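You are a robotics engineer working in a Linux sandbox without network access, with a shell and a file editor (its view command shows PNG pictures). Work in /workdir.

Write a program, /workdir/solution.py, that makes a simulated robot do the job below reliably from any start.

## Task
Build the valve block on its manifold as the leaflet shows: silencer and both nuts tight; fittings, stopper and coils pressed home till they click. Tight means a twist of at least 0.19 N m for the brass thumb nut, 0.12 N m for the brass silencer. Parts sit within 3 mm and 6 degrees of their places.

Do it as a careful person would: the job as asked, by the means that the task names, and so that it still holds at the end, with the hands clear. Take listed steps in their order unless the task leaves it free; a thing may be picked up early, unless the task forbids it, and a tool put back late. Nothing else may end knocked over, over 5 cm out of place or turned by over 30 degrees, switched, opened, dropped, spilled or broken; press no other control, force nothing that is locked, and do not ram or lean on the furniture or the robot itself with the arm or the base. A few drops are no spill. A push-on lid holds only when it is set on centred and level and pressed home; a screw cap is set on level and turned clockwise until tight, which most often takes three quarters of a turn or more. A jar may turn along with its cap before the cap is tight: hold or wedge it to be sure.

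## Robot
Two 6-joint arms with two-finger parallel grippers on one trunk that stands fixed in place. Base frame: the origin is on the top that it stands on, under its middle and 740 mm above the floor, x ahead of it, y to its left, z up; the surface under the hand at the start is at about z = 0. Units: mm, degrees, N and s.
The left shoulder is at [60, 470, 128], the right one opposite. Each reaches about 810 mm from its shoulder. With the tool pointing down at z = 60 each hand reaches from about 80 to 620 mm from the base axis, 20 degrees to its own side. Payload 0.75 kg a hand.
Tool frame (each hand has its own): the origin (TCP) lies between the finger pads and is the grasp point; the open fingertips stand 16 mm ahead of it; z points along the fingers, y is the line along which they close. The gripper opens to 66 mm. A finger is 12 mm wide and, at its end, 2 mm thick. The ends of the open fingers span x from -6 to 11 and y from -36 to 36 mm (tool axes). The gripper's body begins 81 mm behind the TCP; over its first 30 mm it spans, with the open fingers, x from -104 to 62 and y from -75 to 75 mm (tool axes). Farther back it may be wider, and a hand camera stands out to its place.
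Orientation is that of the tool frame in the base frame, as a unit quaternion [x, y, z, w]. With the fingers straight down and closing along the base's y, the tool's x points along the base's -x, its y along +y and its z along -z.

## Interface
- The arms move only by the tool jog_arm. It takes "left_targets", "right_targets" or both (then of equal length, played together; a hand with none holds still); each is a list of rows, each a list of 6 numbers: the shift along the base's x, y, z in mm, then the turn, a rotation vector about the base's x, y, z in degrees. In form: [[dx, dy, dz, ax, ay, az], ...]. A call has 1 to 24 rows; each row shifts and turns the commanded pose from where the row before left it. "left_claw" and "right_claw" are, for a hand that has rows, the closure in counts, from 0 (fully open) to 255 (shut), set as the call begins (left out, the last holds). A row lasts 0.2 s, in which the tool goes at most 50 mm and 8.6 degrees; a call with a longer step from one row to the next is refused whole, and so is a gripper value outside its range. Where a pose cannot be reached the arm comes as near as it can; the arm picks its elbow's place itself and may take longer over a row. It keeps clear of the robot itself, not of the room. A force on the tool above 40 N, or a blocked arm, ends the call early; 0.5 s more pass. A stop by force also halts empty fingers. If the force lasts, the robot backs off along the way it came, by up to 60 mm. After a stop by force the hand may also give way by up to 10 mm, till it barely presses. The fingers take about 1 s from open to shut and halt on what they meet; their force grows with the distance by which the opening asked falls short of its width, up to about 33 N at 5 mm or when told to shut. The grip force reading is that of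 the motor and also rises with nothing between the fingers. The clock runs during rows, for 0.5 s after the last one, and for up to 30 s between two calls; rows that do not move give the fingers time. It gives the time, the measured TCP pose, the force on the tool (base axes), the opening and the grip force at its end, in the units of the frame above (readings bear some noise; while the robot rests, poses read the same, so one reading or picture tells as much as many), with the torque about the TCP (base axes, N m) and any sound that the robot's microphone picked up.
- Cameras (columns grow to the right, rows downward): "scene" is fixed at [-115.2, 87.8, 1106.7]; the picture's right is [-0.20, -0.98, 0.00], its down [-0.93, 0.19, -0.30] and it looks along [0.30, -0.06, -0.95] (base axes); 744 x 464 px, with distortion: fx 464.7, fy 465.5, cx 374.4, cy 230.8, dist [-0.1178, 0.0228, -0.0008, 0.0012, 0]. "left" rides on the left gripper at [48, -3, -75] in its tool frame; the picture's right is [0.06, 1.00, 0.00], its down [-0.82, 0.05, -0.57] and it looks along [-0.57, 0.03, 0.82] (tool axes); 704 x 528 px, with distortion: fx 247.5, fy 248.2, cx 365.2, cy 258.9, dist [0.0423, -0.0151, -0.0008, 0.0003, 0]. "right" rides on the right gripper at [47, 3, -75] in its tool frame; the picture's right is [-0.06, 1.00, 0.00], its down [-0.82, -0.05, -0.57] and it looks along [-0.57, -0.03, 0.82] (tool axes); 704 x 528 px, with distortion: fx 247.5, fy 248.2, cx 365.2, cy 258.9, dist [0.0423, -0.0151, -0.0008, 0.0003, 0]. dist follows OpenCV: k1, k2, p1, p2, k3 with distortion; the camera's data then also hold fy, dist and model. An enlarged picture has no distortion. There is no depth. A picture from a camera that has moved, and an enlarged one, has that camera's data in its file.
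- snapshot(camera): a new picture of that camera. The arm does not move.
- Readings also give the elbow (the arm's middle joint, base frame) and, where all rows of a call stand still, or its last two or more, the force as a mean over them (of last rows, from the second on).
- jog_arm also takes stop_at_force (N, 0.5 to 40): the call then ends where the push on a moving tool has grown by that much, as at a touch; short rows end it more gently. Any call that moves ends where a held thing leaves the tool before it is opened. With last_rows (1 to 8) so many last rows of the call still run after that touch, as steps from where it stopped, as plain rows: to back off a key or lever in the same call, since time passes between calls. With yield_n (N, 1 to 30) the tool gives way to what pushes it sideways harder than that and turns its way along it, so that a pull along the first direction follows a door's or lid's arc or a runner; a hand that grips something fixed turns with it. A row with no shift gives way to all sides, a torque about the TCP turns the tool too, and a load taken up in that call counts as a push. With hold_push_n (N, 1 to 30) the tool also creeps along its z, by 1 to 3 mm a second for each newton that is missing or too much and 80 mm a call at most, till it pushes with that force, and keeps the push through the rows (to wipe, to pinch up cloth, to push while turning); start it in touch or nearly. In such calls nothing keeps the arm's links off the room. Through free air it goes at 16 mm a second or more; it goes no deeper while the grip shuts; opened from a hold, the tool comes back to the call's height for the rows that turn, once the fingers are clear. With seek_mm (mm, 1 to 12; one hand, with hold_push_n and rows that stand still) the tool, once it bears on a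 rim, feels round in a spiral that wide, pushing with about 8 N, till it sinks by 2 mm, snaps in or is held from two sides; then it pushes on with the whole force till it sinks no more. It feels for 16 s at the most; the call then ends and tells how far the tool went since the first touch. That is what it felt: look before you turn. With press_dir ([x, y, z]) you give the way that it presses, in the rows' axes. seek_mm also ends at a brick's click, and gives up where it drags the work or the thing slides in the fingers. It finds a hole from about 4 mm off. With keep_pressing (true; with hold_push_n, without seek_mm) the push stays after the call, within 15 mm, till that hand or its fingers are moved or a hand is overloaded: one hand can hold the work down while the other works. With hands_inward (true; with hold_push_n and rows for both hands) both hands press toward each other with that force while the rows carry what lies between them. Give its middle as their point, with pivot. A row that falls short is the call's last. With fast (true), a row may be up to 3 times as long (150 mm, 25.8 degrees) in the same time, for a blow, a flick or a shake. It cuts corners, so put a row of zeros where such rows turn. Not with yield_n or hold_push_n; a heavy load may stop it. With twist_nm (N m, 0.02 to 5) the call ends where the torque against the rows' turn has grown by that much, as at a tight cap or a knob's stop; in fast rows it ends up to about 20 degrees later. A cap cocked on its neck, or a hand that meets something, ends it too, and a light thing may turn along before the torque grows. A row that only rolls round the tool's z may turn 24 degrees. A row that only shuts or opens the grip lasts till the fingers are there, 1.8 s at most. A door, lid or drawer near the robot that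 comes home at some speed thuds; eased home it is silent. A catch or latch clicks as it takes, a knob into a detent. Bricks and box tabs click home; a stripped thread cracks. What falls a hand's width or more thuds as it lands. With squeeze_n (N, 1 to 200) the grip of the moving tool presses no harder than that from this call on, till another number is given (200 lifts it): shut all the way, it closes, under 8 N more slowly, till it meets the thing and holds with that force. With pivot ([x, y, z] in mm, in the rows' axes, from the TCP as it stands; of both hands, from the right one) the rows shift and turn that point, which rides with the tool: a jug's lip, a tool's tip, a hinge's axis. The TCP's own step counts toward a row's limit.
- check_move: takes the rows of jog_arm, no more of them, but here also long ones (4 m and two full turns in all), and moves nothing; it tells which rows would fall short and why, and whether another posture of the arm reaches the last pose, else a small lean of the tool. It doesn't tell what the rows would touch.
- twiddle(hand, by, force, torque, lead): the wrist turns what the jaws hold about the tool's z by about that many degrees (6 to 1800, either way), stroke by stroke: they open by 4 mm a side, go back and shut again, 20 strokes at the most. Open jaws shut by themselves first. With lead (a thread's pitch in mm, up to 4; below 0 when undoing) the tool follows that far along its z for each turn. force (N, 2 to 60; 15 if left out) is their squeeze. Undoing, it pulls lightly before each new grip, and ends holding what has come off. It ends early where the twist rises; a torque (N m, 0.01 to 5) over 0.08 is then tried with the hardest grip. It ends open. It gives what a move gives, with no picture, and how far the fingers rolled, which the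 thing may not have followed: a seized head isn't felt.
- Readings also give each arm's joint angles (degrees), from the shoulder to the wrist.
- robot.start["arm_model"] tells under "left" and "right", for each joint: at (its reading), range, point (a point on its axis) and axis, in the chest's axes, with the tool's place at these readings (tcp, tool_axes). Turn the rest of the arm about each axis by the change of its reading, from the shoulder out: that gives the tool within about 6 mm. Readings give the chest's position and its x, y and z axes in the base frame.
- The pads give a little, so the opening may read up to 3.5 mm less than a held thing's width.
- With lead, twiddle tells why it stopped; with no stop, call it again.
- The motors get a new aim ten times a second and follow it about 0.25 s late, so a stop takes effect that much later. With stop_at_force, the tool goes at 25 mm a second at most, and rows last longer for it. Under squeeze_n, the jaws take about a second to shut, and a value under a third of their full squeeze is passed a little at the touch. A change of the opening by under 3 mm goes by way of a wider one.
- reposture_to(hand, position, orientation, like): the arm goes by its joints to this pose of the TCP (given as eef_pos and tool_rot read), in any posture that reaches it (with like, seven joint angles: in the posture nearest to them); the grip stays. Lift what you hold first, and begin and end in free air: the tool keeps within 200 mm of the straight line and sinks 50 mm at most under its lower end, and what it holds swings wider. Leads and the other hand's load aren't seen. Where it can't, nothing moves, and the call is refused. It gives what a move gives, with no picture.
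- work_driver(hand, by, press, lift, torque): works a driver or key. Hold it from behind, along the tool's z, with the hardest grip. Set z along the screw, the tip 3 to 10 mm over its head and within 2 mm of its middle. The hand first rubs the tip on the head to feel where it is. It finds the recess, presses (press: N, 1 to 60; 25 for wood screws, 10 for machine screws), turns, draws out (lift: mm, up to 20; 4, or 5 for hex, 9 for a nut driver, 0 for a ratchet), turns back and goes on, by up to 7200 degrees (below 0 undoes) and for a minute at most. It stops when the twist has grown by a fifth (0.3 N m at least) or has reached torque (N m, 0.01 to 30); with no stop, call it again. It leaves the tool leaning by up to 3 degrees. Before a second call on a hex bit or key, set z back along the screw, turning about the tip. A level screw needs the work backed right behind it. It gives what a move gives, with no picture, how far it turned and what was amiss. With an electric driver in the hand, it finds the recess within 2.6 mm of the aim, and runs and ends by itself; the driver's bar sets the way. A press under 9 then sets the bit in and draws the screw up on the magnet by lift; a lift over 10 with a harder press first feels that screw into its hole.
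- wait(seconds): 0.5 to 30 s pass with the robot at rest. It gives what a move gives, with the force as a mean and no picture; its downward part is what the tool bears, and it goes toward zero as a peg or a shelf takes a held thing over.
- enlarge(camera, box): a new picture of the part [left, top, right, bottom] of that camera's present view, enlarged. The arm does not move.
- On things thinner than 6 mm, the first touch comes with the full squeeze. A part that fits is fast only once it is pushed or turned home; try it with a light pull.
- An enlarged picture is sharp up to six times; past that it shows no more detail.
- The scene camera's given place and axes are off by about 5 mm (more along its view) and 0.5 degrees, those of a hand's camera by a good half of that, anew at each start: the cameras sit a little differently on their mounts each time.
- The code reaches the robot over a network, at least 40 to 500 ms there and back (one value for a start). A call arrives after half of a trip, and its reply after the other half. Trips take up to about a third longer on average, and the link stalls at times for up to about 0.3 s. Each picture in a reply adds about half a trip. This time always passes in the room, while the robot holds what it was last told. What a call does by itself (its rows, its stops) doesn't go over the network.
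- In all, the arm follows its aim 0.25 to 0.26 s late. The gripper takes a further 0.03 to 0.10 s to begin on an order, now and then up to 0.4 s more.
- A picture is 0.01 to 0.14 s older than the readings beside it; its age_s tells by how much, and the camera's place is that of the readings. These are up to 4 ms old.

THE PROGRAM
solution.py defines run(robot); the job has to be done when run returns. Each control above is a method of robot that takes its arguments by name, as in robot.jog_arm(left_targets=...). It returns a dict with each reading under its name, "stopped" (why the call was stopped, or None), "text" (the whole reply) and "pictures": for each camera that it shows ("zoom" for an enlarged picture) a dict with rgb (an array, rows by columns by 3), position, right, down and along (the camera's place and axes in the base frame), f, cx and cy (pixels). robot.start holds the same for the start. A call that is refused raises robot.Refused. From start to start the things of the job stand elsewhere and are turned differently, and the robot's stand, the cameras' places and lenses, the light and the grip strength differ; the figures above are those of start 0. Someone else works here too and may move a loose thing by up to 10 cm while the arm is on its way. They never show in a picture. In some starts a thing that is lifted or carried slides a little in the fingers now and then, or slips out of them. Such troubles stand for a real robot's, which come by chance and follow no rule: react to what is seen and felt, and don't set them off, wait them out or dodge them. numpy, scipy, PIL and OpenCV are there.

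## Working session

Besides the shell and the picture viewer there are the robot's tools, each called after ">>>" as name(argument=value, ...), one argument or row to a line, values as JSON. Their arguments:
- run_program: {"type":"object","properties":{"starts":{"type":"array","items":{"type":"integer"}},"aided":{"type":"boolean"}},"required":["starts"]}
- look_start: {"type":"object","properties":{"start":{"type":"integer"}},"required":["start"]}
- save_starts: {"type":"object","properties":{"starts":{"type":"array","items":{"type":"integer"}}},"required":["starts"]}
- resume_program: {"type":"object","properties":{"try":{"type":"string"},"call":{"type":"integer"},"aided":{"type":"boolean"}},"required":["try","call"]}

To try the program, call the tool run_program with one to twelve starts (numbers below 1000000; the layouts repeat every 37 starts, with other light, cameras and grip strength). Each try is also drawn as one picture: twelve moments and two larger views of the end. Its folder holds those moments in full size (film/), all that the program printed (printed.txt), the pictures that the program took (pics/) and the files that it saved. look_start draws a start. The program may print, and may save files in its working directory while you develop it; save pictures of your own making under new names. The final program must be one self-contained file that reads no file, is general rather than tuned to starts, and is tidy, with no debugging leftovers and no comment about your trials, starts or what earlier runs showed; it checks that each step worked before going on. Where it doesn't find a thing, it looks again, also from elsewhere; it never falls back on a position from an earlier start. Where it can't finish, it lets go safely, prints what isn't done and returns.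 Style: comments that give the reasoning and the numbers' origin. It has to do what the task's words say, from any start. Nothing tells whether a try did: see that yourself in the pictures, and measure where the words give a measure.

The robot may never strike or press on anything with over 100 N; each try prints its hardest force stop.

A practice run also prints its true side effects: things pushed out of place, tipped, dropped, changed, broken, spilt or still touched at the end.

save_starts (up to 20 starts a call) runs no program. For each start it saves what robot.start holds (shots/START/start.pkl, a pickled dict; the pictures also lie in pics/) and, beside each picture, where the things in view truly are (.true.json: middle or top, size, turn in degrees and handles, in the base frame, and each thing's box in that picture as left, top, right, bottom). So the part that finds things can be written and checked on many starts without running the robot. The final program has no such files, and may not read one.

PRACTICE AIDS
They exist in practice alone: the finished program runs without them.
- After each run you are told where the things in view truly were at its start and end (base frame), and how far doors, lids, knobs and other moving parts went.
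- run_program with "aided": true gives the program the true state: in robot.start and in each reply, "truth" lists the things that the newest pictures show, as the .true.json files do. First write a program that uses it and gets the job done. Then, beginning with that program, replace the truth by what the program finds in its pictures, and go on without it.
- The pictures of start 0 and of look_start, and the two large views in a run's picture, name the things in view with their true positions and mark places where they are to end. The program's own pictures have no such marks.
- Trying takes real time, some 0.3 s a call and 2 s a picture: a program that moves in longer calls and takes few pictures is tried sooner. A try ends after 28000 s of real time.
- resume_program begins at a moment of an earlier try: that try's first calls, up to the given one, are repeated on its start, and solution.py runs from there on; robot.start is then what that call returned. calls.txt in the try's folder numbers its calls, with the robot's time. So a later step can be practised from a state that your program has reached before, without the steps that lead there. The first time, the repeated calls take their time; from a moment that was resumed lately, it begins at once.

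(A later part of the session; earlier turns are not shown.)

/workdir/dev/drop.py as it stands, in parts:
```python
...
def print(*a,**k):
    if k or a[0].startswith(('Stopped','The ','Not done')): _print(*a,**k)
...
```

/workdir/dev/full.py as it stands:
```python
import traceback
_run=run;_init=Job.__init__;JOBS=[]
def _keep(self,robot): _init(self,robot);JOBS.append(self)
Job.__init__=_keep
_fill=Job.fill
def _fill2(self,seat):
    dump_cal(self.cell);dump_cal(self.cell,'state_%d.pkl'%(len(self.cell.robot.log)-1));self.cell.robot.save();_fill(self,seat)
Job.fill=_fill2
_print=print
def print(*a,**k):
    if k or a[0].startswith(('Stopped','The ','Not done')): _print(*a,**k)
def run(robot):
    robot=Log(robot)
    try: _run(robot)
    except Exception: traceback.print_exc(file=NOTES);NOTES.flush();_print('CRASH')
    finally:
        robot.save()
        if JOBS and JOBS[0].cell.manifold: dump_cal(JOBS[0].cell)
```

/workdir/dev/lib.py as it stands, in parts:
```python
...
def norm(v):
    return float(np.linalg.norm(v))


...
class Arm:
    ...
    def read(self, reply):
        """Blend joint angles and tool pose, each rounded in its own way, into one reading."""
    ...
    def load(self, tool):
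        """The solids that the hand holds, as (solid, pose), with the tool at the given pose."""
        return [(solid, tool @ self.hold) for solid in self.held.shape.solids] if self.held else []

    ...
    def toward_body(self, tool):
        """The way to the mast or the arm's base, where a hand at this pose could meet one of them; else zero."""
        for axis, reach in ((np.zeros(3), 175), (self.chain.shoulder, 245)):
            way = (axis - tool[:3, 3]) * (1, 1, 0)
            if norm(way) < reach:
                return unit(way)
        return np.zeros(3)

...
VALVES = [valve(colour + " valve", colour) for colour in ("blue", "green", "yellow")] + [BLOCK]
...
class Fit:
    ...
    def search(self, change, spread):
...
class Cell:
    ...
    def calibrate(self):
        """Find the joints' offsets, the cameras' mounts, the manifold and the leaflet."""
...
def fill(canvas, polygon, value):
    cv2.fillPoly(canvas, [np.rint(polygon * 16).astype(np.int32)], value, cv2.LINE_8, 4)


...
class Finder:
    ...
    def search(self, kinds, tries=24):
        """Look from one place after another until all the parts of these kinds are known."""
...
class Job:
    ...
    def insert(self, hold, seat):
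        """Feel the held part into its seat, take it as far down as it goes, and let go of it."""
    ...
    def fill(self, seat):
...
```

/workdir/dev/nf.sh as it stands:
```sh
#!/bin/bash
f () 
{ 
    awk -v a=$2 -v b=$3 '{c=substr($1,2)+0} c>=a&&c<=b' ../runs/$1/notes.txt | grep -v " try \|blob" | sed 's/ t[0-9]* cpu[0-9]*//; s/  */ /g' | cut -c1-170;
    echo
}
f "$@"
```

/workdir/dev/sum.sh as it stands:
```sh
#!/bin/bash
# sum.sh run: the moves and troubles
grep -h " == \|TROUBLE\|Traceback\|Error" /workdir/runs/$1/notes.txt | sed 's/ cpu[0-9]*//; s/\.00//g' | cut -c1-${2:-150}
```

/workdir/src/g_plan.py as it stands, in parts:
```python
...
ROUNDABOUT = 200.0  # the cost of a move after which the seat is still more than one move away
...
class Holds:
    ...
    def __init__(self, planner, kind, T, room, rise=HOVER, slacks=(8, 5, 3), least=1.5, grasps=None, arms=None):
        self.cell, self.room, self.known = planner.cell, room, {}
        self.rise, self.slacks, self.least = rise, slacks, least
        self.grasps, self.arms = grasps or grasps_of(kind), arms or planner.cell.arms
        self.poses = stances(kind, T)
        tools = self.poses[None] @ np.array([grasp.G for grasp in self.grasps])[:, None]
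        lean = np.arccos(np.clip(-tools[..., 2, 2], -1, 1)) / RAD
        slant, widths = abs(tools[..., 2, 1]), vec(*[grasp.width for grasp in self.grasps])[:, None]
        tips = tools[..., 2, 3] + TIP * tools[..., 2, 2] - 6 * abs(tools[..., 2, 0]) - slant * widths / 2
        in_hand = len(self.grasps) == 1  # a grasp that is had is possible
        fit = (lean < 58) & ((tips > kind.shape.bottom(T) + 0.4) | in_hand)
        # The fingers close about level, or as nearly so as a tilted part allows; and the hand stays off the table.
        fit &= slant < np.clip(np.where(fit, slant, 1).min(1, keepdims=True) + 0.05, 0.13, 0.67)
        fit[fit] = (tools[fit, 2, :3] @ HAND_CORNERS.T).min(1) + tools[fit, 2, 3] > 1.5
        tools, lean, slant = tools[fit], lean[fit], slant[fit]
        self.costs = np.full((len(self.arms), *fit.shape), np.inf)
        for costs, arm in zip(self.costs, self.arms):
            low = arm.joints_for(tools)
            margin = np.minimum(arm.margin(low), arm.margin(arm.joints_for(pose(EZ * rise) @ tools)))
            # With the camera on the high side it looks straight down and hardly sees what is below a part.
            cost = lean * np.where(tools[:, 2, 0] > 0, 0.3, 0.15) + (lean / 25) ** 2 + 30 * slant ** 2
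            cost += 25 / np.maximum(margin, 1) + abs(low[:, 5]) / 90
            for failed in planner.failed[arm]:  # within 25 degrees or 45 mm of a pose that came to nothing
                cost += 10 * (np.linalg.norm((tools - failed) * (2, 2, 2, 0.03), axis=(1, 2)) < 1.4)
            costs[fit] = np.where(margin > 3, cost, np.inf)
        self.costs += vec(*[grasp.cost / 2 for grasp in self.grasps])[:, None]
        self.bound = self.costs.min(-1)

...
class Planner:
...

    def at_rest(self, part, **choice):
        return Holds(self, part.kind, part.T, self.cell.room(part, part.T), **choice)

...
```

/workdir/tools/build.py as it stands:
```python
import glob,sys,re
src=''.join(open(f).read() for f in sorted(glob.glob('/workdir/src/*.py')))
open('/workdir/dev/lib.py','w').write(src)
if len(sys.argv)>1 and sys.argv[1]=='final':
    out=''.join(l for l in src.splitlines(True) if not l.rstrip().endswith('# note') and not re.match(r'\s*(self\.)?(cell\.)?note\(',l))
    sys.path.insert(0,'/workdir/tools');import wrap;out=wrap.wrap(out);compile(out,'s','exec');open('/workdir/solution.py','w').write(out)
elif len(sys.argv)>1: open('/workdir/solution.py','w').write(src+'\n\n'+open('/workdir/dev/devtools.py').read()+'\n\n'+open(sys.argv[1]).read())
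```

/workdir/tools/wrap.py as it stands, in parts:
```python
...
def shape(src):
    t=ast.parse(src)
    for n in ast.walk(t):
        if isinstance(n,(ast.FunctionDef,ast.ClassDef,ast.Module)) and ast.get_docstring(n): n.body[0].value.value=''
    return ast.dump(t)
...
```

```bash
cd /workdir && grep -n "def crowding" -A24 src/g_plan.py; grep -n "def pick" -A36 src/i_job.py; grep -n "class Hold:" -A12 src/g_plan.py; cat tools/sub.py
```

```text
148:    def crowding(self, arm, tool):
149-        """The cost of being near the robot's body, where the controller has the last word.
150-
151-        The aim runs up to 4 mm ahead of the hand, and the part may turn out to lie a little nearer.
152-        """
153-        cell, toward = self.cell, arm.toward_body(tool)
154-        if not toward.any():
155-            return 0.0
156-        cost = np.inf
157-        for spare, price in ((2, 15.0), (7, 0.0)):
158-            low, high = (arm.joints_for(shifted(tool, (toward - 0.6 * EZ) * spare + EZ * rise)) for rise in (0, self.rise))
159-            if np.isnan([low, high]).any():
160-                break
161-            first, last = (cell.backed(arm, q, 80) for q in (arm.q, high))
162-            if not arm.allows([cell.raised(arm, first, 80, 100), cell.raised(arm, last, 80, 100), last, high, low], 3):
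163-                break
164-            cost = price
165-        return cost
166-
167-
168-def best_pair(first, second, limit=np.inf):
169-    """The arm and grasp that suit two places best: (cost, hold, hold), or (inf, None, None)."""
170-    bound, best = (first.bound + second.bound).ravel(), (np.inf, None, None)
171-    for index in np.argsort(bound):
172-        if bound[index] >= min(limit, best[0]):
96:    def pick(self, part, hold):
97-        arm, cell, self.busy = hold.arm, self.cell, hold
98-        arm.set_claw(OPEN)
99-        self.over(arm, hold.tool, HOVER)
100-        self.finder.pinpoint(arm, part)
101-        T = min(stances(part.kind, part.T), key=lambda stance: norm(change_between(hold.T, stance)[3:]))
102-        tool, change = T @ hold.grasp.G, change_between(hold.T, T)
103-        if (norm(change[:3]) > 10 or norm(change[3:]) > 12 or arm.margin(arm.joints_for(tool)) < 0
104-                or cell.room(part, T).clearance(tool, hold.opening, cap=2.0, floor=-20.0) < min(0.5, hold.gap - 1)):
105-            raise Changed("the %s does not lie as it seemed to" % part.name)
106-        tool = shifted(tool, EZ * max(0, 0.5 + part.shape.bottom(T) - lowest_of(fingers_at(tool, hold.opening))))
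107-        arm.set_claw(hold.opening)
108-        arm.line(drawn_back(tool), 14)
109-        arm.line(tool, 4)
110-        short = (tool - arm.true_pose())[:3, 3]
111-        if norm(short) > 3:  # a stretched arm's friction can hold it back by as much
112-            arm.line(shifted(tool, 0.6 * short), 4)
113-        miss = change_between(tool, arm.true_pose())
114-        if norm(miss[:3]) > 5:
115-            self.finder.lose(part)
116-            raise Trouble("the fingers stopped %.0f mm from their place at the %s" % (norm(miss[:3]), part.name))
117-        arm.grip(0)
118-        cell.note("gripped", part.name, miss[:3], arm.opening, arm.reply[arm.hand + "_grip_force"])
119-        if not -4.5 < arm.opening - hold.grasp.width < 2.5:  # the pads give by up to 3.5 mm
120-            self.finder.lose(part)
121-            raise Trouble("the fingers shut to %.0f mm on the %s" % (arm.opening, part.name))
122-        place = inv(arm.true_pose()) @ T
123-        arm.held, arm.width = part, hold.grasp.width
124-        arm.hold = shifted(place, -EY * (place @ hold.grasp.G)[1, 3])  # shutting fingers centre it
125-        arm.rise(HOVER)
126-
127-    def look_in_hand(self, arm, beside=()):
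128-        """Measure how the part sits in the fingers. Gives the view, and whether it sits as was thought."""
129-        part = arm.held
130-        middle = carry(arm.true_pose() @ arm.hold, part.shape.middle)
131-        view = self.cell.look(arm, np.vstack([*beside, around(middle, part.shape.radius + 8)]))
132-        tool, pads = arm.true_pose(), inv(arm.hold) @ pose((0, 0, 10))
71:class Hold:
72-    """One way for an arm to have a grasp on a part at the pose T. At the given opening, the hand clears all else by gap."""
73-
74-    def __init__(self, arm, grasp, T, opening, cost=0.0, gap=7.0):
75-        self.arm, self.grasp, self.T, self.opening, self.cost, self.gap = arm, grasp, T, opening, cost, gap
76-        self.tool = T @ grasp.G
77-
78-
79-class Holds:
80-    """All ways to have a part at a pose, by arm and grasp. The hand must also reach a place higher by rise.
81-
82-    bound is what each costs at least, from the joints alone. The room round the hand takes longer
83-    to work out, so that is left until best is asked.
def sub(f,a,b):
    f='/workdir/src/'+f+'.py';s=open(f).read();assert s.count(a)==1,(f,a,s.count(a));open(f,'w').write(s.replace(a,b))
```

```bash
cd /workdir && find . -name "*.true.json" | head -3; f=$(find . -name "*.true.json" | head -1); head -c 600 $f; echo; for r in 030_start14 033_start310 042_start324 047_start332; do echo $r; dev/sum.sh $r 150 | grep -B1 -A1 "out of its reach"; done
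```

```text
./shots/3/pics/000_scene.true.json
./shots/3/pics/000_right.true.json
./shots/3/pics/000_left.true.json
{"time_s": 0.0, "things": [{"name": "orange seal plate", "centre": [179.0, -2.0, 4.0], "size": [22.0, 56.0, 8.0], "yaw": -66.0, "tilt": 0, "foot_top_z": [0.0, 8.0], "box": [310, 266, 327, 285]}, {"name": "orange seal plate", "centre": [421.0, 30.0, 4.0], "size": [22.0, 56.0, 8.0], "yaw": 72.0, "tilt": 0, "foot_top_z": [0.0, 8.0], "box": [363, 212, 384, 226]}, {"name": "orange seal plate", "centre": [58.0, 321.0, 4.0], "size": [22.0, 56.0, 8.0], "yaw": 100.0, "tilt": 0, "foot_top_z": [0.0, 8.0], "box": [203, 227, 220, 242]}, {"name": "orange seal plate", "centre": [92.0, 51.0, 4.0], "size": [22
030_start14
c646 t887 == green valve green valve @(192.0 415.6 -3.2 h56 t0) left lean 15 w 56 cost 38.02 home
c657 t903 TROUBLE the left arm was stopped: the pose is out of its reach
c671 t907 == green valve green valve @(192.9 416.7 0.8 h56 t0) left lean 10 w 56 cost 41.33 home
c677 t916 TROUBLE the left arm was stopped: the pose is out of its reach
c698 t919 == green valve green valve @(192.9 416.6 1.2 h56 t0) left lean 30 w 56 cost 48.86 @(110.0 210.0 0.0 h150 t0)
033_start310
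c409 t651 == green valve green valve @(193.3 415.8 0.6 h56 t0) left lean 15 w 56 cost 37.84 home
c416 t667 TROUBLE the left arm was stopped on its way: the pose is out of its reach
c431 t671 == green valve green valve @(193.3 415.8 0.6 h56 t0) left lean 10 w 56 cost 43.61 home
c437 t684 TROUBLE the left arm was stopped: the pose is out of its reach
c462 t689 == green valve green valve @(193.0 416.5 0.7 h56 t0) left lean 30 w 56 cost 49.82 @(110.0 210.0 0.0 h150 t0)
042_start324
c185 t187 == silencer silencer @(160.5 -193.9 15.3 h150 t100) left lean 50 w 23.60 cost 84.17 home
c192 t206 TROUBLE the left arm was stopped on its way: the pose is out of its reach
c195 t209 == silencer silencer @(160.5 -193.9 15.3 h150 t100) right lean 50 w 23.60 cost 85.08 home
047_start332
c126 t224 == silencer silencer @(188.0 -191.0 15.3 h150 t100) left lean 50 w 23.60 cost 85.14 home
c133 t243 TROUBLE the left arm was stopped: the pose is out of its reach
c136 t248 == silencer silencer @(192.3 -183.3 14.7 h156 t101) left lean 50 w 23.60 cost 96.22 home
c140 t256 TROUBLE the left arm was stopped on its way: the pose is out of its reach
c143 t260 == silencer silencer @(192.3 -183.3 14.7 h156 t101) left lean 50 w 23.60 cost 106.22 home
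c147 t268 TROUBLE the left arm was stopped on its way: the pose is out of its reach
c150 t272 == silencer silencer @(192.3 -183.3 14.7 h156 t101) right lean 100 w 23.60 cost 111.58 @(129.2 -168.8 15.3 h60 t100)
```

```bash
cd /workdir && python3 - <<'E'
import glob,json,numpy as np
for s in range(37):
    seen={}
    for f in glob.glob(f'shots/{s}/pics/*.true.json'):
        for t in json.load(open(f))['things']:
            m=t.get('centre')
            if m is None: continue
            seen[(t['name'],round(m[0]),round(m[1]))]=1
    out=[]
    for n,x,y in seen:
        d=min(np.hypot(x-60,abs(y)-470),999); m=np.hypot(x,y)
        if d<160: out.append(f'{n}({x},{y}) base {d:.0f}')
        if m<100: out.append(f'{n}({x},{y}) mast {m:.0f}')
    if out: print(s,len(seen),'; '.join(out))
E
cd dev; python3 - <<'E'
import pickle,numpy as np,glob,re
for r in ['030_start14','033_start310','049_start236']:
    st=pickle.load(open(f'../runs/{r}/cal.pkl','rb'));print(r,st['arms']['left'][0].round(2))
E
```

```text
1 16 blue valve(172,379) base 144; black coil(108,-324) base 154
3 16 orange seal plate(58,321) base 149
4 16 orange seal plate(88,336) base 137; yellow valve(81,41) mast 91; black coil(102,-327) base 149
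7 16 black coil(69,-61) mast 92; black coil(66,-323) base 147
9 16 black coil(198,-439) base 141
12 16 yellow valve(181,378) base 152; blue air fitting(174,-425) base 123
14 16 green valve(184,419) base 134; black coil(6,-93) mast 93
16 16 white blanking block(66,336) base 134
17 16 blue air fitting(89,-327) base 146
18 16 orange seal plate(177,375) base 151
19 16 orange seal plate(181,517) base 130; orange seal plate(123,327) base 156; blue air fitting(130,-355) base 135
21 16 orange seal plate(178,382) base 147
23 16 blue air fitting(33,-325) base 147
26 16 brass thumb nut(77,-325) base 146
27 16 blue valve(83,326) base 146
30 16 brass thumb nut(76,-325) base 146
32 16 black coil(201,-416) base 151
030_start14 [-0.12 -0.18 -0.22 -1.66 -2.3  -3.3 ]
033_start310 [-0.22 -0.3  -0.13 -1.72 -2.42 -3.58]
049_start236 [-0.1  -0.25 -0.05 -1.69 -2.38 -3.24]
```

```bash
cd /workdir && grep -A14 "== .* valve .* w 8\.[0-9]" runs/0[234]*/notes.txt | grep "==\|TROUBLE" | sed 's/ cpu[0-9]*//; s/runs.//; s/.notes.txt//' | cut -c1-170 | head -40; dev/nf.sh 049_start236 1135 1150 2>/dev/null || true; cd dev; ./nf.sh 049_start236 1135 1150; grep -n "def spare_grasps" -A26 ../src/g_plan.py; grep -n "failed" ../src/*.py
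```

```text
034_start317:c513 t781 == blue valve blue valve @(367.3 66.4 45.3 h69 t91) left lean 40.00 w 8.89 cost 106.97 @(230.0 60.0 0.0 h90 t0)
034_start317-c531 t831 == blue valve blue valve @(228.2 59.8 0.0 h90 t0) left lean 0.00 w 56 cost 5.30 home
049_start236:c1135 t1051 == green valve green valve @(192.3 416.7 0.4 h56 t1) left lean 20.00 w 8.89 cost 81.36 @(110.0 210.0 0.0 h90 t0)
049_start236-c1145 t1082 TROUBLE the green valve slipped out of the fingers

c1135 == green valve green valve @(192.3 416.7 0.4 h56 t1) left lean 20.00 w 8.89 cost 81.36 @(110.0 210.0 0.0 h90 t0)
c1141 pinpoint green valve 0.56 0.88 @(191.3 416.5 0.1 h56 t1) [-0.64 0.91 -0.28 -0.4 0.08 0.19]
c1144 gripped green valve [-1.7 -0.4 0.48] 7.80 31.20
c1145 TROUBLE the green valve slipped out of the fingers

36:def spare_grasps(kind):
37-    """For a part that has fallen awkwardly: all grasps along its own axes, with the tips 4 mm past a spot in a grid."""
38-    shape, found = kind.shape, []
39-    half = np.minimum(np.ptp(shape.corners, axis=0) / 2 - 3, 27)
40-    for frame in (np.eye(3), rot(EZ * 90), rot(EX * 90)):  # its y is the closing axis
41-        closing = frame[:, 1]
42-        lines = [np.linspace(-size, size, 1 + 2 * round(size / 9)) if size > 5 else [0] for size in abs(frame.T @ half)]
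43-        spots = shape.middle + np.array(list(itertools.product(lines[0], [0], lines[2]))) @ frame.T
44-        enter, leave = np.stack([solid.crossing(spots - 150 * closing, spots + 150 * closing) for solid in shape.solids], -1) * 300 - 150
45-        lows, highs = np.where(enter < leave, enter, 999).min(1), np.where(enter < leave, leave, -999).max(1)
46-        for spot, low, high in zip(spots, lows, highs):
47-            for lean, flip in itertools.product(range(0, 360, 10), (0, 180)) if 6 < high - low < OPEN - 6 else ():
48-                R = frame @ rot(EY * lean) @ rot(EZ * flip)
49-                G = pose(spot + closing * (low + high) / 2 - R[:, 2] * (TIP - 4), R)
50-                skin = carry(inv(G), shape.skin)
51-                depth = TIP - skin[abs(skin[:, 0]) < 7, 2].min()
52-                # The pads must meet the part where it is widest and near their tips, which may come 1.5 mm too deep.
53-                fingers = fingers_at(G, high - low + 0.8)
54-                tips = np.vstack([carry(T, finger.corners[:4] + EZ * 1.5) for finger, T in fingers])
55-                if (depth < 22 and all(finger.distance(carry(inv(T), shape.skin)).min() > 0 for finger, T in fingers)
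56-                        and all(solid.distance(tips).min() > 0 for solid in shape.solids)):
57-                    found.append(Grasp(G, high - low, 0.3 * norm(spot - shape.middle) + 20 * (high - low < 9)))
58-    return found
59-
60-
61-def pokes(height):
62-    """The shut fingers with their tips at this height over a part's origin."""
../src/g_plan.py:108:            for failed in planner.failed[arm]:  # within 25 degrees or 45 mm of a pose that came to nothing
../src/g_plan.py:109:                cost += 10 * (np.linalg.norm((tools - failed) * (2, 2, 2, 0.03), axis=(1, 2)) < 1.4)
../src/g_plan.py:191:        self.failed = {arm: [] for arm in cell.arms}  # tool poses that came to nothing: others are tried first
../src/i_job.py:421:            self.planner.failed[arm].append(hold.tool)
```

```bash
cd /workdir && python3 - <<'E'
import sys; sys.path.insert(0,'/workdir/tools'); from sub import sub
sub('g_plan','''            for failed in planner.failed[arm]:  # within 25 degrees or 45 mm of a pose that came to nothing
                cost += 10 * (np.linalg.norm((tools - failed) * (2, 2, 2, 0.03), axis=(1, 2)) < 1.4)
''','''            cost += 10 * planner.failures(arm, tools)
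''')
sub('g_plan','''self.cell, self.room, self.known = planner.cell, room, {}''','''self.planner, self.room, self.known = planner, room, {}''')
sub('g_plan','''        The aim runs up to 4 mm ahead of the hand, and the part may turn out to lie a little nearer.
        """
        cell, toward = self.cell, arm.toward_body(tool)
        if not toward.any():
            return 0.0
        cost = np.inf
        for spare, price in ((2, 15.0), (7, 0.0)):
''','''        The aim runs up to 4 mm ahead of the hand, and the part may turn out to lie a little nearer.
        Where the hand has been held back before, more room is asked and a lack of it is dear.
        """
        cell, toward = self.planner.cell, arm.toward_body(tool)
        if not toward.any():
            return 0.0
        cost, failures = np.inf, self.planner.failures(arm, tool)
        for spare, price in ((2, 15.0 + ROUNDABOUT / 2 * failures), (7 + min(failures, 3), 0.0)):
''')
sub('g_plan','''    def at_rest(self, part, **choice):''','''    def failures(self, arm, tools):
        """How many poses that came to nothing lie within 25 degrees or 45 mm of a tool pose, or of each of several."""
        return sum(np.linalg.norm((tools - failed) * (2, 2, 2, 0.03), axis=(-2, -1)) < 1.4
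                   for failed in self.failed[arm])

    def at_rest(self, part, **choice):''')
sub('g_plan','''    shape, found = kind.shape, []
    half = np.minimum(np.ptp(shape.corners, axis=0) / 2 - 3, 27)''','''    shape, found = kind.shape, []
    thin = 120 if kind in VALVES else 20  # the cost of a grasp under 9 mm wide; a valve is too heavy for its stem
    half = np.minimum(np.ptp(shape.corners, axis=0) / 2 - 3, 27)''')
sub('g_plan','''+ 20 * (high - low < 9)''','''+ thin * (high - low < 9)''')
E
grep -n "self\.cell" src/g_plan.py | sed -n 1,8p; sed -n '/^class Holds/,/^def best_pair/p' src/g_plan.py | grep -n "cell"
cat > dev/part14.py <<'E'
exec(open('/workdir/dev/full.py').read())
def _work(self):
    self.cell.calibrate()
    self.finder.search(list(self.finder.stock), 14)
    for seat in self.seats:
        if seat.name in ('seal 1','seal 2','green valve'): self.fill(seat)
Job.work=_work
E
python3 tools/build.py dev/part14.py
```

```text
191:        self.cell = cell
201:        return Holds(self, part.kind, part.T, self.cell.room(part, part.T), **choice)
205:        S = self.cell.manifold.T @ seat.T
206:        holds = Holds(self, seat.kind, S, self.cell.room(part, S), seat.entry + 25, (3,), **choice)
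223:                    found.append((max(0, 45 - gap) ** 2 / 100 + norm(T[:3, 3] - self.cell.manifold.middle()) / 100, T))
257:        kind, room, options = part.kind, self.cell.room(part), []
287:            rest = [thing for thing in self.cell.things if thing not in gone + parts]
291:        others = [thing for thing in self.cell.things if isinstance(thing, Part) and thing.kind.grips and not thing.seat
11:        self.grasps, self.arms = grasps or grasps_of(kind), arms or planner.cell.arms
75:        cell, toward = self.planner.cell, arm.toward_body(tool)
83:            first, last = (cell.backed(arm, q, 80) for q in (arm.q, high))
84:            if not arm.allows([cell.raised(arm, first, 80, 100), cell.raised(arm, last, 80, 100), last, high, low], 3):
```

>>> run_program(
  starts=[236,310,14,347,384,421],
  aided=true,
)

```text
start 236: the program ran to its end; ended at 342 s after 326 calls; force stops 0; side effects: none; picture: runs/050_start236/film.png
truly, at the start (base frame, mm): orange seal plate middle [289.0, 251.0, 4.0], turned 26.0 degrees; orange seal plate middle [-35.0, 160.0, 4.0], turned -10.0 degrees; orange seal plate middle [434.0, 429.0, 4.0], turned 9.0 degrees; orange seal plate middle [176.0, 320.0, 4.0], turned -89.0 degrees; blue valve middle [89.0, 142.0, 23.0], turned -19.0 degrees; green valve middle [184.0, 419.0, 23.0], turned -33.0 degrees; yellow valve middle [277.0, 477.0, 23.0], turned 179.0 degrees; white blanking block middle [288.0, 326.0, 14.0], turned 145.0 degrees; clamping strap middle [364.0, 258.0, 5.0], turned 101.0 degrees; black coil middle [154.0, 153.0, 13.0], turned -125.0 degrees; black coil middle [6.0, -93.0, 13.0], turned -171.0 degrees; black coil middle [357.0, -95.0, 13.0], turned -35.0 degrees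; brass thumb nut middle [341.0, -330.0, 9.0], turned -88.0 degrees; brass thumb nut middle [336.0, 17.0, 9.0], turned -31.0 degrees; blue air fitting middle [158.0, 201.0, 16.0], turned -23.0 degrees; blue air fitting middle [234.0, -144.0, 16.0], turned -85.0 degrees
truly, at the end (base frame, mm): orange seal plate middle [289.0, 251.0, 4.0], turned 26.0 degrees; orange seal plate middle [-35.0, 160.0, 4.0], turned -10.0 degrees; orange seal plate middle [261.0, 143.0, 30.0], turned -90.0 degrees; orange seal plate middle [261.0, 101.0, 30.0], turned -90.0 degrees; blue valve middle [89.0, 142.0, 23.0], turned -19.0 degrees; green valve middle [261.0, 101.0, 57.0], turned -90.0 degrees; yellow valve middle [277.0, 477.0, 23.0], turned 179.0 degrees; white blanking block middle [288.0, 326.0, 14.0], turned 145.0 degrees; clamping strap middle [364.0, 258.0, 5.0], turned 101.0 degrees; black coil middle [154.0, 153.0, 13.0], turned -125.0 degrees; black coil middle [6.0, -93.0, 13.0], turned -171.0 degrees; black coil middle [357.0, -95.0, 13.0], turned -35.0 degrees; brass thumb nut middle [341.0, -330.0, 9.0], turned -88.0 degrees; brass thumb nut middle [336.0, 17.0, 9.0], turned -31.0 degrees; blue air fitting middle [158.0, 201.0, 16.0], turned -23.0 degrees; blue air fitting middle [234.0, -144.0, 16.0], turned -85.0 degrees
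Not done: silencer, fitting 1, fitting 2, fitting 3, stopper, seal 3, seal 4, blue valve, yellow valve, blanking block, strap, left nut, right nut, coil 1, coil 2, coil 3.

start 310: the program ran to its end; ended at 326 s after 219 calls; force stops 0; side effects: none; picture: runs/050_start310/film.png
truly, at the start (base frame, mm): orange seal plate middle [289.0, 251.0, 4.0], turned 26.0 degrees; orange seal plate middle [-35.0, 160.0, 4.0], turned -10.0 degrees; orange seal plate middle [176.0, 320.0, 4.0], turned -89.0 degrees; blue valve middle [89.0, 142.0, 23.0], turned -19.0 degrees; green valve middle [184.0, 419.0, 23.0], turned -33.0 degrees; yellow valve middle [277.0, 477.0, 23.0], turned 179.0 degrees; white blanking block middle [288.0, 326.0, 14.0], turned 145.0 degrees; clamping strap middle [364.0, 258.0, 5.0], turned 101.0 degrees; black coil middle [154.0, 153.0, 13.0], turned -125.0 degrees; black coil middle [6.0, -93.0, 13.0], turned -171.0 degrees; black coil middle [357.0, -95.0, 13.0], turned -35.0 degrees; brass thumb nut middle [341.0, -330.0, 9.0], turned -88.0 degrees; brass thumb nut middle [336.0, 17.0, 9.0], turned -31.0 degrees; blue air fitting middle [158.0, 201.0, 16.0], turned -23.0 degrees; blue air fitting middle [234.0, -144.0, 16.0], turned -85.0 degrees; blue air fitting middle [355.0, -277.0, 16.0], turned -1.0 degrees
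truly, at the end (base frame, mm): orange seal plate middle [289.0, 251.0, 4.0], turned 26.0 degrees; orange seal plate middle [-35.0, 160.0, 4.0], turned -10.0 degrees; orange seal plate middle [261.0, 143.0, 30.0], turned -90.0 degrees; orange seal plate middle [261.0, 101.0, 30.0], turned -90.0 degrees; blue valve middle [89.0, 142.0, 23.0], turned -19.0 degrees; green valve middle [261.0, 101.0, 57.0], turned -90.0 degrees; yellow valve middle [277.0, 477.0, 23.0], turned 179.0 degrees; white blanking block middle [288.0, 326.0, 14.0], turned 145.0 degrees; clamping strap middle [364.0, 258.0, 5.0], turned 101.0 degrees; black coil middle [154.0, 153.0, 13.0], turned -125.0 degrees; black coil middle [6.0, -93.0, 13.0], turned -171.0 degrees; black coil middle [357.0, -95.0, 13.0], turned -35.0 degrees; brass thumb nut middle [341.0, -330.0, 9.0], turned -88.0 degrees; brass thumb nut middle [336.0, 17.0, 9.0], turned -31.0 degrees; blue air fitting middle [158.0, 201.0, 16.0], turned -23.0 degrees; blue air fitting middle [234.0, -144.0, 16.0], turned -85.0 degrees
Not done: silencer, fitting 1, fitting 2, fitting 3, stopper, seal 3, seal 4, blue valve, yellow valve, blanking block, strap, left nut, right nut, coil 1, coil 2, coil 3.

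start 14: the program ran to its end; ended at 283 s after 225 calls; force stops 0; side effects: none; picture: runs/050_start14/film.png
truly, at the start (base frame, mm): orange seal plate middle [289.0, 251.0, 4.0], turned 26.0 degrees; orange seal plate middle [-35.0, 160.0, 4.0], turned -10.0 degrees; orange seal plate middle [433.0, 429.0, 4.0], turned 9.0 degrees; orange seal plate middle [175.0, 320.0, 4.0], turned -89.0 degrees; blue valve middle [89.0, 142.0, 23.0], turned -19.0 degrees; green valve middle [184.0, 419.0, 23.0], turned -33.0 degrees; yellow valve middle [276.0, 477.0, 23.0], turned 179.0 degrees; white blanking block middle [288.0, 326.0, 14.0], turned 145.0 degrees; clamping strap middle [364.0, 258.0, 5.0], turned 101.0 degrees; black coil middle [154.0, 153.0, 13.0], turned -125.0 degrees; black coil middle [6.0, -93.0, 13.0], turned -171.0 degrees; black coil middle [357.0, -95.0, 13.0], turned -35.0 degrees; brass thumb nut middle [341.0, -330.0, 9.0], turned -88.0 degrees; brass thumb nut middle [336.0, 17.0, 9.0], turned -31.0 degrees; blue air fitting middle [158.0, 201.0, 16.0], turned -23.0 degrees; blue air fitting middle [235.0, -144.0, 16.0], turned -85.0 degrees
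truly, at the end (base frame, mm): orange seal plate middle [289.0, 251.0, 4.0], turned 26.0 degrees; orange seal plate middle [-35.0, 160.0, 4.0], turned -10.0 degrees; orange seal plate middle [261.0, 143.0, 30.0], turned -90.0 degrees; orange seal plate middle [260.0, 101.0, 30.0], turned -90.0 degrees; blue valve middle [89.0, 142.0, 23.0], turned -19.0 degrees; green valve middle [261.0, 101.0, 57.0], turned -90.0 degrees; yellow valve middle [276.0, 477.0, 23.0], turned 179.0 degrees; white blanking block middle [288.0, 326.0, 14.0], turned 145.0 degrees; clamping strap middle [364.0, 258.0, 5.0], turned 101.0 degrees; black coil middle [154.0, 153.0, 13.0], turned -125.0 degrees; black coil middle [6.0, -93.0, 13.0], turned -171.0 degrees; black coil middle [357.0, -95.0, 13.0], turned -35.0 degrees; brass thumb nut middle [341.0, -330.0, 9.0], turned -88.0 degrees; brass thumb nut middle [336.0, 17.0, 9.0], turned -31.0 degrees; blue air fitting middle [158.0, 201.0, 16.0], turned -23.0 degrees; blue air fitting middle [235.0, -144.0, 16.0], turned -85.0 degrees
Not done: silencer, fitting 1, fitting 2, fitting 3, stopper, seal 3, seal 4, blue valve, yellow valve, blanking block, strap, left nut, right nut, coil 1, coil 2, coil 3.

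start 347: the program ran to its end; ended at 266 s after 226 calls; force stops 0; side effects: none; picture: runs/050_start347/film.png
truly, at the start (base frame, mm): orange seal plate middle [289.0, 251.0, 4.0], turned 26.0 degrees; orange seal plate middle [-35.0, 160.0, 4.0], turned -10.0 degrees; orange seal plate middle [433.0, 429.0, 4.0], turned 9.0 degrees; orange seal plate middle [175.0, 320.0, 4.0], turned -89.0 degrees; blue valve middle [89.0, 142.0, 23.0], turned -19.0 degrees; green valve middle [184.0, 419.0, 23.0], turned -33.0 degrees; yellow valve middle [276.0, 477.0, 23.0], turned 179.0 degrees; white blanking block middle [288.0, 326.0, 14.0], turned 145.0 degrees; clamping strap middle [364.0, 258.0, 5.0], turned 101.0 degrees; black coil middle [154.0, 153.0, 13.0], turned -125.0 degrees; black coil middle [6.0, -93.0, 13.0], turned -171.0 degrees; black coil middle [357.0, -95.0, 13.0], turned -35.0 degrees; brass thumb nut middle [341.0, -330.0, 9.0], turned -88.0 degrees; brass thumb nut middle [336.0, 17.0, 9.0], turned -31.0 degrees; blue air fitting middle [158.0, 201.0, 16.0], turned -23.0 degrees; blue air fitting middle [235.0, -144.0, 16.0], turned -85.0 degrees
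truly, at the end (base frame, mm): orange seal plate middle [289.0, 251.0, 4.0], turned 26.0 degrees; orange seal plate middle [-35.0, 160.0, 4.0], turned -10.0 degrees; orange seal plate middle [260.0, 144.0, 30.0], turned -90.0 degrees; orange seal plate middle [261.0, 101.0, 30.0], turned -90.0 degrees; blue valve middle [89.0, 142.0, 23.0], turned -19.0 degrees; green valve middle [261.0, 101.0, 57.0], turned -90.0 degrees; yellow valve middle [276.0, 477.0, 23.0], turned 179.0 degrees; white blanking block middle [288.0, 326.0, 14.0], turned 145.0 degrees; clamping strap middle [364.0, 258.0, 5.0], turned 101.0 degrees; black coil middle [154.0, 153.0, 13.0], turned -125.0 degrees; black coil middle [6.0, -93.0, 13.0], turned -171.0 degrees; black coil middle [357.0, -95.0, 13.0], turned -35.0 degrees; brass thumb nut middle [341.0, -330.0, 9.0], turned -88.0 degrees; brass thumb nut middle [336.0, 17.0, 9.0], turned -31.0 degrees; blue air fitting middle [158.0, 201.0, 16.0], turned -23.0 degrees; blue air fitting middle [235.0, -144.0, 16.0], turned -85.0 degrees
Not done: silencer, fitting 1, fitting 2, fitting 3, stopper, seal 3, seal 4, blue valve, yellow valve, blanking block, strap, left nut, right nut, coil 1, coil 2, coil 3.

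start 384: the program ran to its end; ended at 237 s after 193 calls; force stops 0; side effects: none; picture: runs/050_start384/film.png
truly, at the start (base frame, mm): orange seal plate middle [289.0, 251.0, 4.0], turned 26.0 degrees; orange seal plate middle [-35.0, 160.0, 4.0], turned -10.0 degrees; orange seal plate middle [433.0, 429.0, 4.0], turned 9.0 degrees; orange seal plate middle [175.0, 320.0, 4.0], turned -89.0 degrees; blue valve middle [89.0, 142.0, 23.0], turned -19.0 degrees; green valve middle [184.0, 419.0, 23.0], turned -33.0 degrees; yellow valve middle [276.0, 477.0, 23.0], turned 179.0 degrees; white blanking block middle [288.0, 326.0, 14.0], turned 145.0 degrees; clamping strap middle [364.0, 258.0, 5.0], turned 101.0 degrees; black coil middle [154.0, 153.0, 13.0], turned -125.0 degrees; black coil middle [6.0, -93.0, 13.0], turned -171.0 degrees; black coil middle [357.0, -95.0, 13.0], turned -35.0 degrees; brass thumb nut middle [341.0, -330.0, 9.0], turned -88.0 degrees; brass thumb nut middle [336.0, 17.0, 9.0], turned -31.0 degrees; blue air fitting middle [158.0, 201.0, 16.0], turned -23.0 degrees; blue air fitting middle [235.0, -144.0, 16.0], turned -85.0 degrees
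truly, at the end (base frame, mm): orange seal plate middle [289.0, 251.0, 4.0], turned 26.0 degrees; orange seal plate middle [-35.0, 160.0, 4.0], turned -10.0 degrees; orange seal plate middle [261.0, 143.0, 30.0], turned -90.0 degrees; orange seal plate middle [261.0, 101.0, 30.0], turned -90.0 degrees; blue valve middle [89.0, 142.0, 23.0], turned -19.0 degrees; green valve middle [261.0, 101.0, 57.0], turned -90.0 degrees; yellow valve middle [276.0, 477.0, 23.0], turned 179.0 degrees; white blanking block middle [288.0, 326.0, 14.0], turned 145.0 degrees; clamping strap middle [364.0, 258.0, 5.0], turned 101.0 degrees; black coil middle [154.0, 153.0, 13.0], turned -125.0 degrees; black coil middle [6.0, -93.0, 13.0], turned -171.0 degrees; black coil middle [357.0, -95.0, 13.0], turned -35.0 degrees; brass thumb nut middle [341.0, -330.0, 9.0], turned -88.0 degrees; brass thumb nut middle [336.0, 17.0, 9.0], turned -31.0 degrees; blue air fitting middle [158.0, 201.0, 16.0], turned -23.0 degrees; blue air fitting middle [235.0, -144.0, 16.0], turned -85.0 degrees
Not done: silencer, fitting 1, fitting 2, fitting 3, stopper, seal 3, seal 4, blue valve, yellow valve, blanking block, strap, left nut, right nut, coil 1, coil 2, coil 3.

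start 421: the program ran to its end; ended at 322 s after 231 calls; force stops 0; side effects: none; picture: runs/050_start421/film.png
truly, at the start (base frame, mm): orange seal plate middle [289.0, 251.0, 4.0], turned 26.0 degrees; orange seal plate middle [-35.0, 160.0, 4.0], turned -10.0 degrees; orange seal plate middle [434.0, 429.0, 4.0], turned 9.0 degrees; orange seal plate middle [176.0, 320.0, 4.0], turned -89.0 degrees; blue valve middle [89.0, 142.0, 23.0], turned -19.0 degrees; green valve middle [184.0, 419.0, 23.0], turned -33.0 degrees; yellow valve middle [277.0, 477.0, 23.0], turned 179.0 degrees; white blanking block middle [288.0, 326.0, 14.0], turned 145.0 degrees; clamping strap middle [364.0, 258.0, 5.0], turned 101.0 degrees; black coil middle [154.0, 153.0, 13.0], turned -125.0 degrees; black coil middle [357.0, -95.0, 13.0], turned -35.0 degrees; brass thumb nut middle [341.0, -330.0, 9.0], turned -88.0 degrees; brass thumb nut middle [336.0, 17.0, 9.0], turned -31.0 degrees; blue air fitting middle [158.0, 201.0, 16.0], turned -23.0 degrees; blue air fitting middle [234.0, -144.0, 16.0], turned -85.0 degrees; blue air fitting middle [355.0, -277.0, 16.0], turned -1.0 degrees
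truly, at the end (base frame, mm): orange seal plate middle [289.0, 251.0, 4.0], turned 26.0 degrees; orange seal plate middle [-35.0, 160.0, 4.0], turned -10.0 degrees; orange seal plate middle [261.0, 143.0, 30.0], turned -90.0 degrees; orange seal plate middle [261.0, 101.0, 30.0], turned -90.0 degrees; blue valve middle [89.0, 142.0, 23.0], turned -19.0 degrees; green valve middle [261.0, 101.0, 57.0], turned -90.0 degrees; yellow valve middle [277.0, 477.0, 23.0], turned 179.0 degrees; white blanking block middle [288.0, 326.0, 14.0], turned 145.0 degrees; clamping strap middle [364.0, 258.0, 5.0], turned 101.0 degrees; black coil middle [154.0, 153.0, 13.0], turned -125.0 degrees; black coil middle [357.0, -95.0, 13.0], turned -35.0 degrees; brass thumb nut middle [341.0, -330.0, 9.0], turned -88.0 degrees; brass thumb nut middle [336.0, 17.0, 9.0], turned -31.0 degrees; blue air fitting middle [158.0, 201.0, 16.0], turned -23.0 degrees; blue air fitting middle [234.0, -144.0, 16.0], turned -85.0 degrees; blue air fitting middle [355.0, -277.0, 16.0], turned -1.0 degrees
Not done: silencer, fitting 1, fitting 2, fitting 3, stopper, seal 3, seal 4, blue valve, yellow valve, blanking block, strap, left nut, right nut, coil 1, coil 2, coil 3.
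```

```bash
cd /workdir && cp bak/final_048.py solution.py && cd dev && for s in 236 310 14 347 384 421; do echo "-- $s"; ./sum.sh 050_start$s 160 | grep -v "== seal"; done; cd ..; diff -r bak/src_048 src | head -70
```

```text
-- 236
c175 t226 == green valve green valve @(192.3 415.7 1.3 h56 t0) left lean 10 w 56 cost 33.67 home
c181 t238 TROUBLE the left arm was stopped: the pose is out of its reach
c221 t242 == green valve green valve @(192.1 416.9 0.6 h56 t0) left lean 10 w 56 cost 143.80 home
c227 t257 TROUBLE the left arm was stopped: the pose is out of its reach
c281 t261 == green valve green valve @(192.3 416.7 0.6 h56 t0) left lean 10 w 55.60 cost 74.77 @(170.0 240.0 0.0 h0 t0)
c304 t303 == green valve green valve @(168.8 244.4 0.0 h0 t0) left lean 0 w 22 cost 2.47 home
-- 310
c166 t251 == green valve green valve @(193.0 415.4 1.4 h56 t0) left lean 10 w 56 cost 33.61 home
c173 t268 TROUBLE the left arm was stopped on its way: the pose is out of its reach
c194 t272 == green valve green valve @(193.0 415.4 1.4 h56 t0) left lean 30 w 56 cost 49.36 home
-- 14
c166 t214 == green valve green valve @(192.1 415.9 -3.1 h56 t0) left lean 15 w 56 cost 38 home
c172 t226 TROUBLE the left arm was stopped on its way: the pose is out of its reach
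c197 t230 == green valve green valve @(192.1 415.9 -3.1 h56 t0) left lean 30 w 56 cost 51.55 home
-- 347
c166 t204 == green valve green valve @(192.4 415.6 1.6 h56 t0) left lean 10 w 56 cost 33.63 home
c172 t214 TROUBLE the left arm was stopped: the pose is out of its reach
c199 t218 == green valve green valve @(192.7 416.5 0.8 h56 t1) left lean 30 w 56 cost 50.84 home
-- 384
c169 t196 == green valve green valve @(191.8 416.9 -3.4 h56 t0) left lean 30 w 56 cost 51.19 home
-- 421
c176 t247 == green valve green valve @(188.1 414.7 -3.3 h57 t0) left lean 30 w 56 cost 64.81 home
c183 t263 TROUBLE the left arm was stopped: the pose is out of its reach
c204 t267 == green valve green valve @(192.0 417.8 -1.1 h56 t0) left lean 30 w 56 cost 49.94 home
diff -r bak/src_048/g_plan.py src/g_plan.py
38a39
>     thin = 120 if kind in VALVES else 20  # the cost of a grasp under 9 mm wide; a valve is too heavy for its stem
57c58
<                     found.append(Grasp(G, high - low, 0.3 * norm(spot - shape.middle) + 20 * (high - low < 9)))
---
>                     found.append(Grasp(G, high - low, 0.3 * norm(spot - shape.middle) + thin * (high - low < 9)))
87c88
<         self.cell, self.room, self.known = planner.cell, room, {}
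---
>         self.planner, self.room, self.known = planner, room, {}
108,109c109
<             for failed in planner.failed[arm]:  # within 25 degrees or 45 mm of a pose that came to nothing
<                 cost += 10 * (np.linalg.norm((tools - failed) * (2, 2, 2, 0.03), axis=(1, 2)) < 1.4)
---
>             cost += 10 * planner.failures(arm, tools)
151a152
>         Where the hand has been held back before, more room is asked and a lack of it is dear.
153c154
<         cell, toward = self.cell, arm.toward_body(tool)
---
>         cell, toward = self.planner.cell, arm.toward_body(tool)
156,157c157,158
<         cost = np.inf
<         for spare, price in ((2, 15.0), (7, 0.0)):
---
>         cost, failures = np.inf, self.planner.failures(arm, tool)
>         for spare, price in ((2, 15.0 + ROUNDABOUT / 2 * failures), (7 + min(failures, 3), 0.0)):
192a194,198
> 
>     def failures(self, arm, tools):
>         """How many poses that came to nothing lie within 25 degrees or 45 mm of a tool pose, or of each of several."""
>         return sum(np.linalg.norm((tools - failed) * (2, 2, 2, 0.03), axis=(-2, -1)) < 1.4
>                    for failed in self.failed[arm])
```

```bash
cd /workdir && python3 tools/build.py final && cp solution.py bak/final_051.py && diff bak/final_048.py solution.py; awk 'length>120' solution.py | wc -l; grep -n -i -E "note|debug|pickle|open\(|truth" solution.py; ls runs | grep -E "start(24[6-9]|25[0-6]|273)$"
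```

```text
1838a1839
>     thin = 120 if kind in VALVES else 20  # the cost of a grasp under 9 mm wide; a valve is too heavy for its stem
1858c1859
<                     found.append(Grasp(G, high - low, 0.3 * norm(spot - shape.middle) + 20 * (high - low < 9)))
---
>                     found.append(Grasp(G, high - low, 0.3 * norm(spot - shape.middle) + thin * (high - low < 9)))
1892c1893
<         self.cell, self.room, self.known = planner.cell, room, {}
---
>         self.planner, self.room, self.known = planner, room, {}
1913,1914c1914
<             for failed in planner.failed[arm]:  # within 25 degrees or 45 mm of a pose that came to nothing
<                 cost += 10 * (np.linalg.norm((tools - failed) * (2, 2, 2, 0.03), axis=(1, 2)) < 1.4)
---
>             cost += 10 * planner.failures(arm, tools)
1959a1960
>         Where the hand has been held back before, more room is asked and a lack of it is dear.
1961c1962
<         cell, toward = self.cell, arm.toward_body(tool)
---
>         cell, toward = self.planner.cell, arm.toward_body(tool)
1964,1965c1965,1966
<         cost = np.inf
<         for spare, price in ((2, 15.0), (7, 0.0)):
---
>         cost, failures = np.inf, self.planner.failures(arm, tool)
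>         for spare, price in ((2, 15.0 + ROUNDABOUT / 2 * failures), (7 + min(failures, 3), 0.0)):
2001a2003,2007
> 
>     def failures(self, arm, tools):
>         """How many poses that came to nothing lie within 25 degrees or 45 mm of a tool pose, or of each of several."""
>         return sum(np.linalg.norm((tools - failed) * (2, 2, 2, 0.03), axis=(-2, -1)) < 1.4
>                    for failed in self.failed[arm])
0
```

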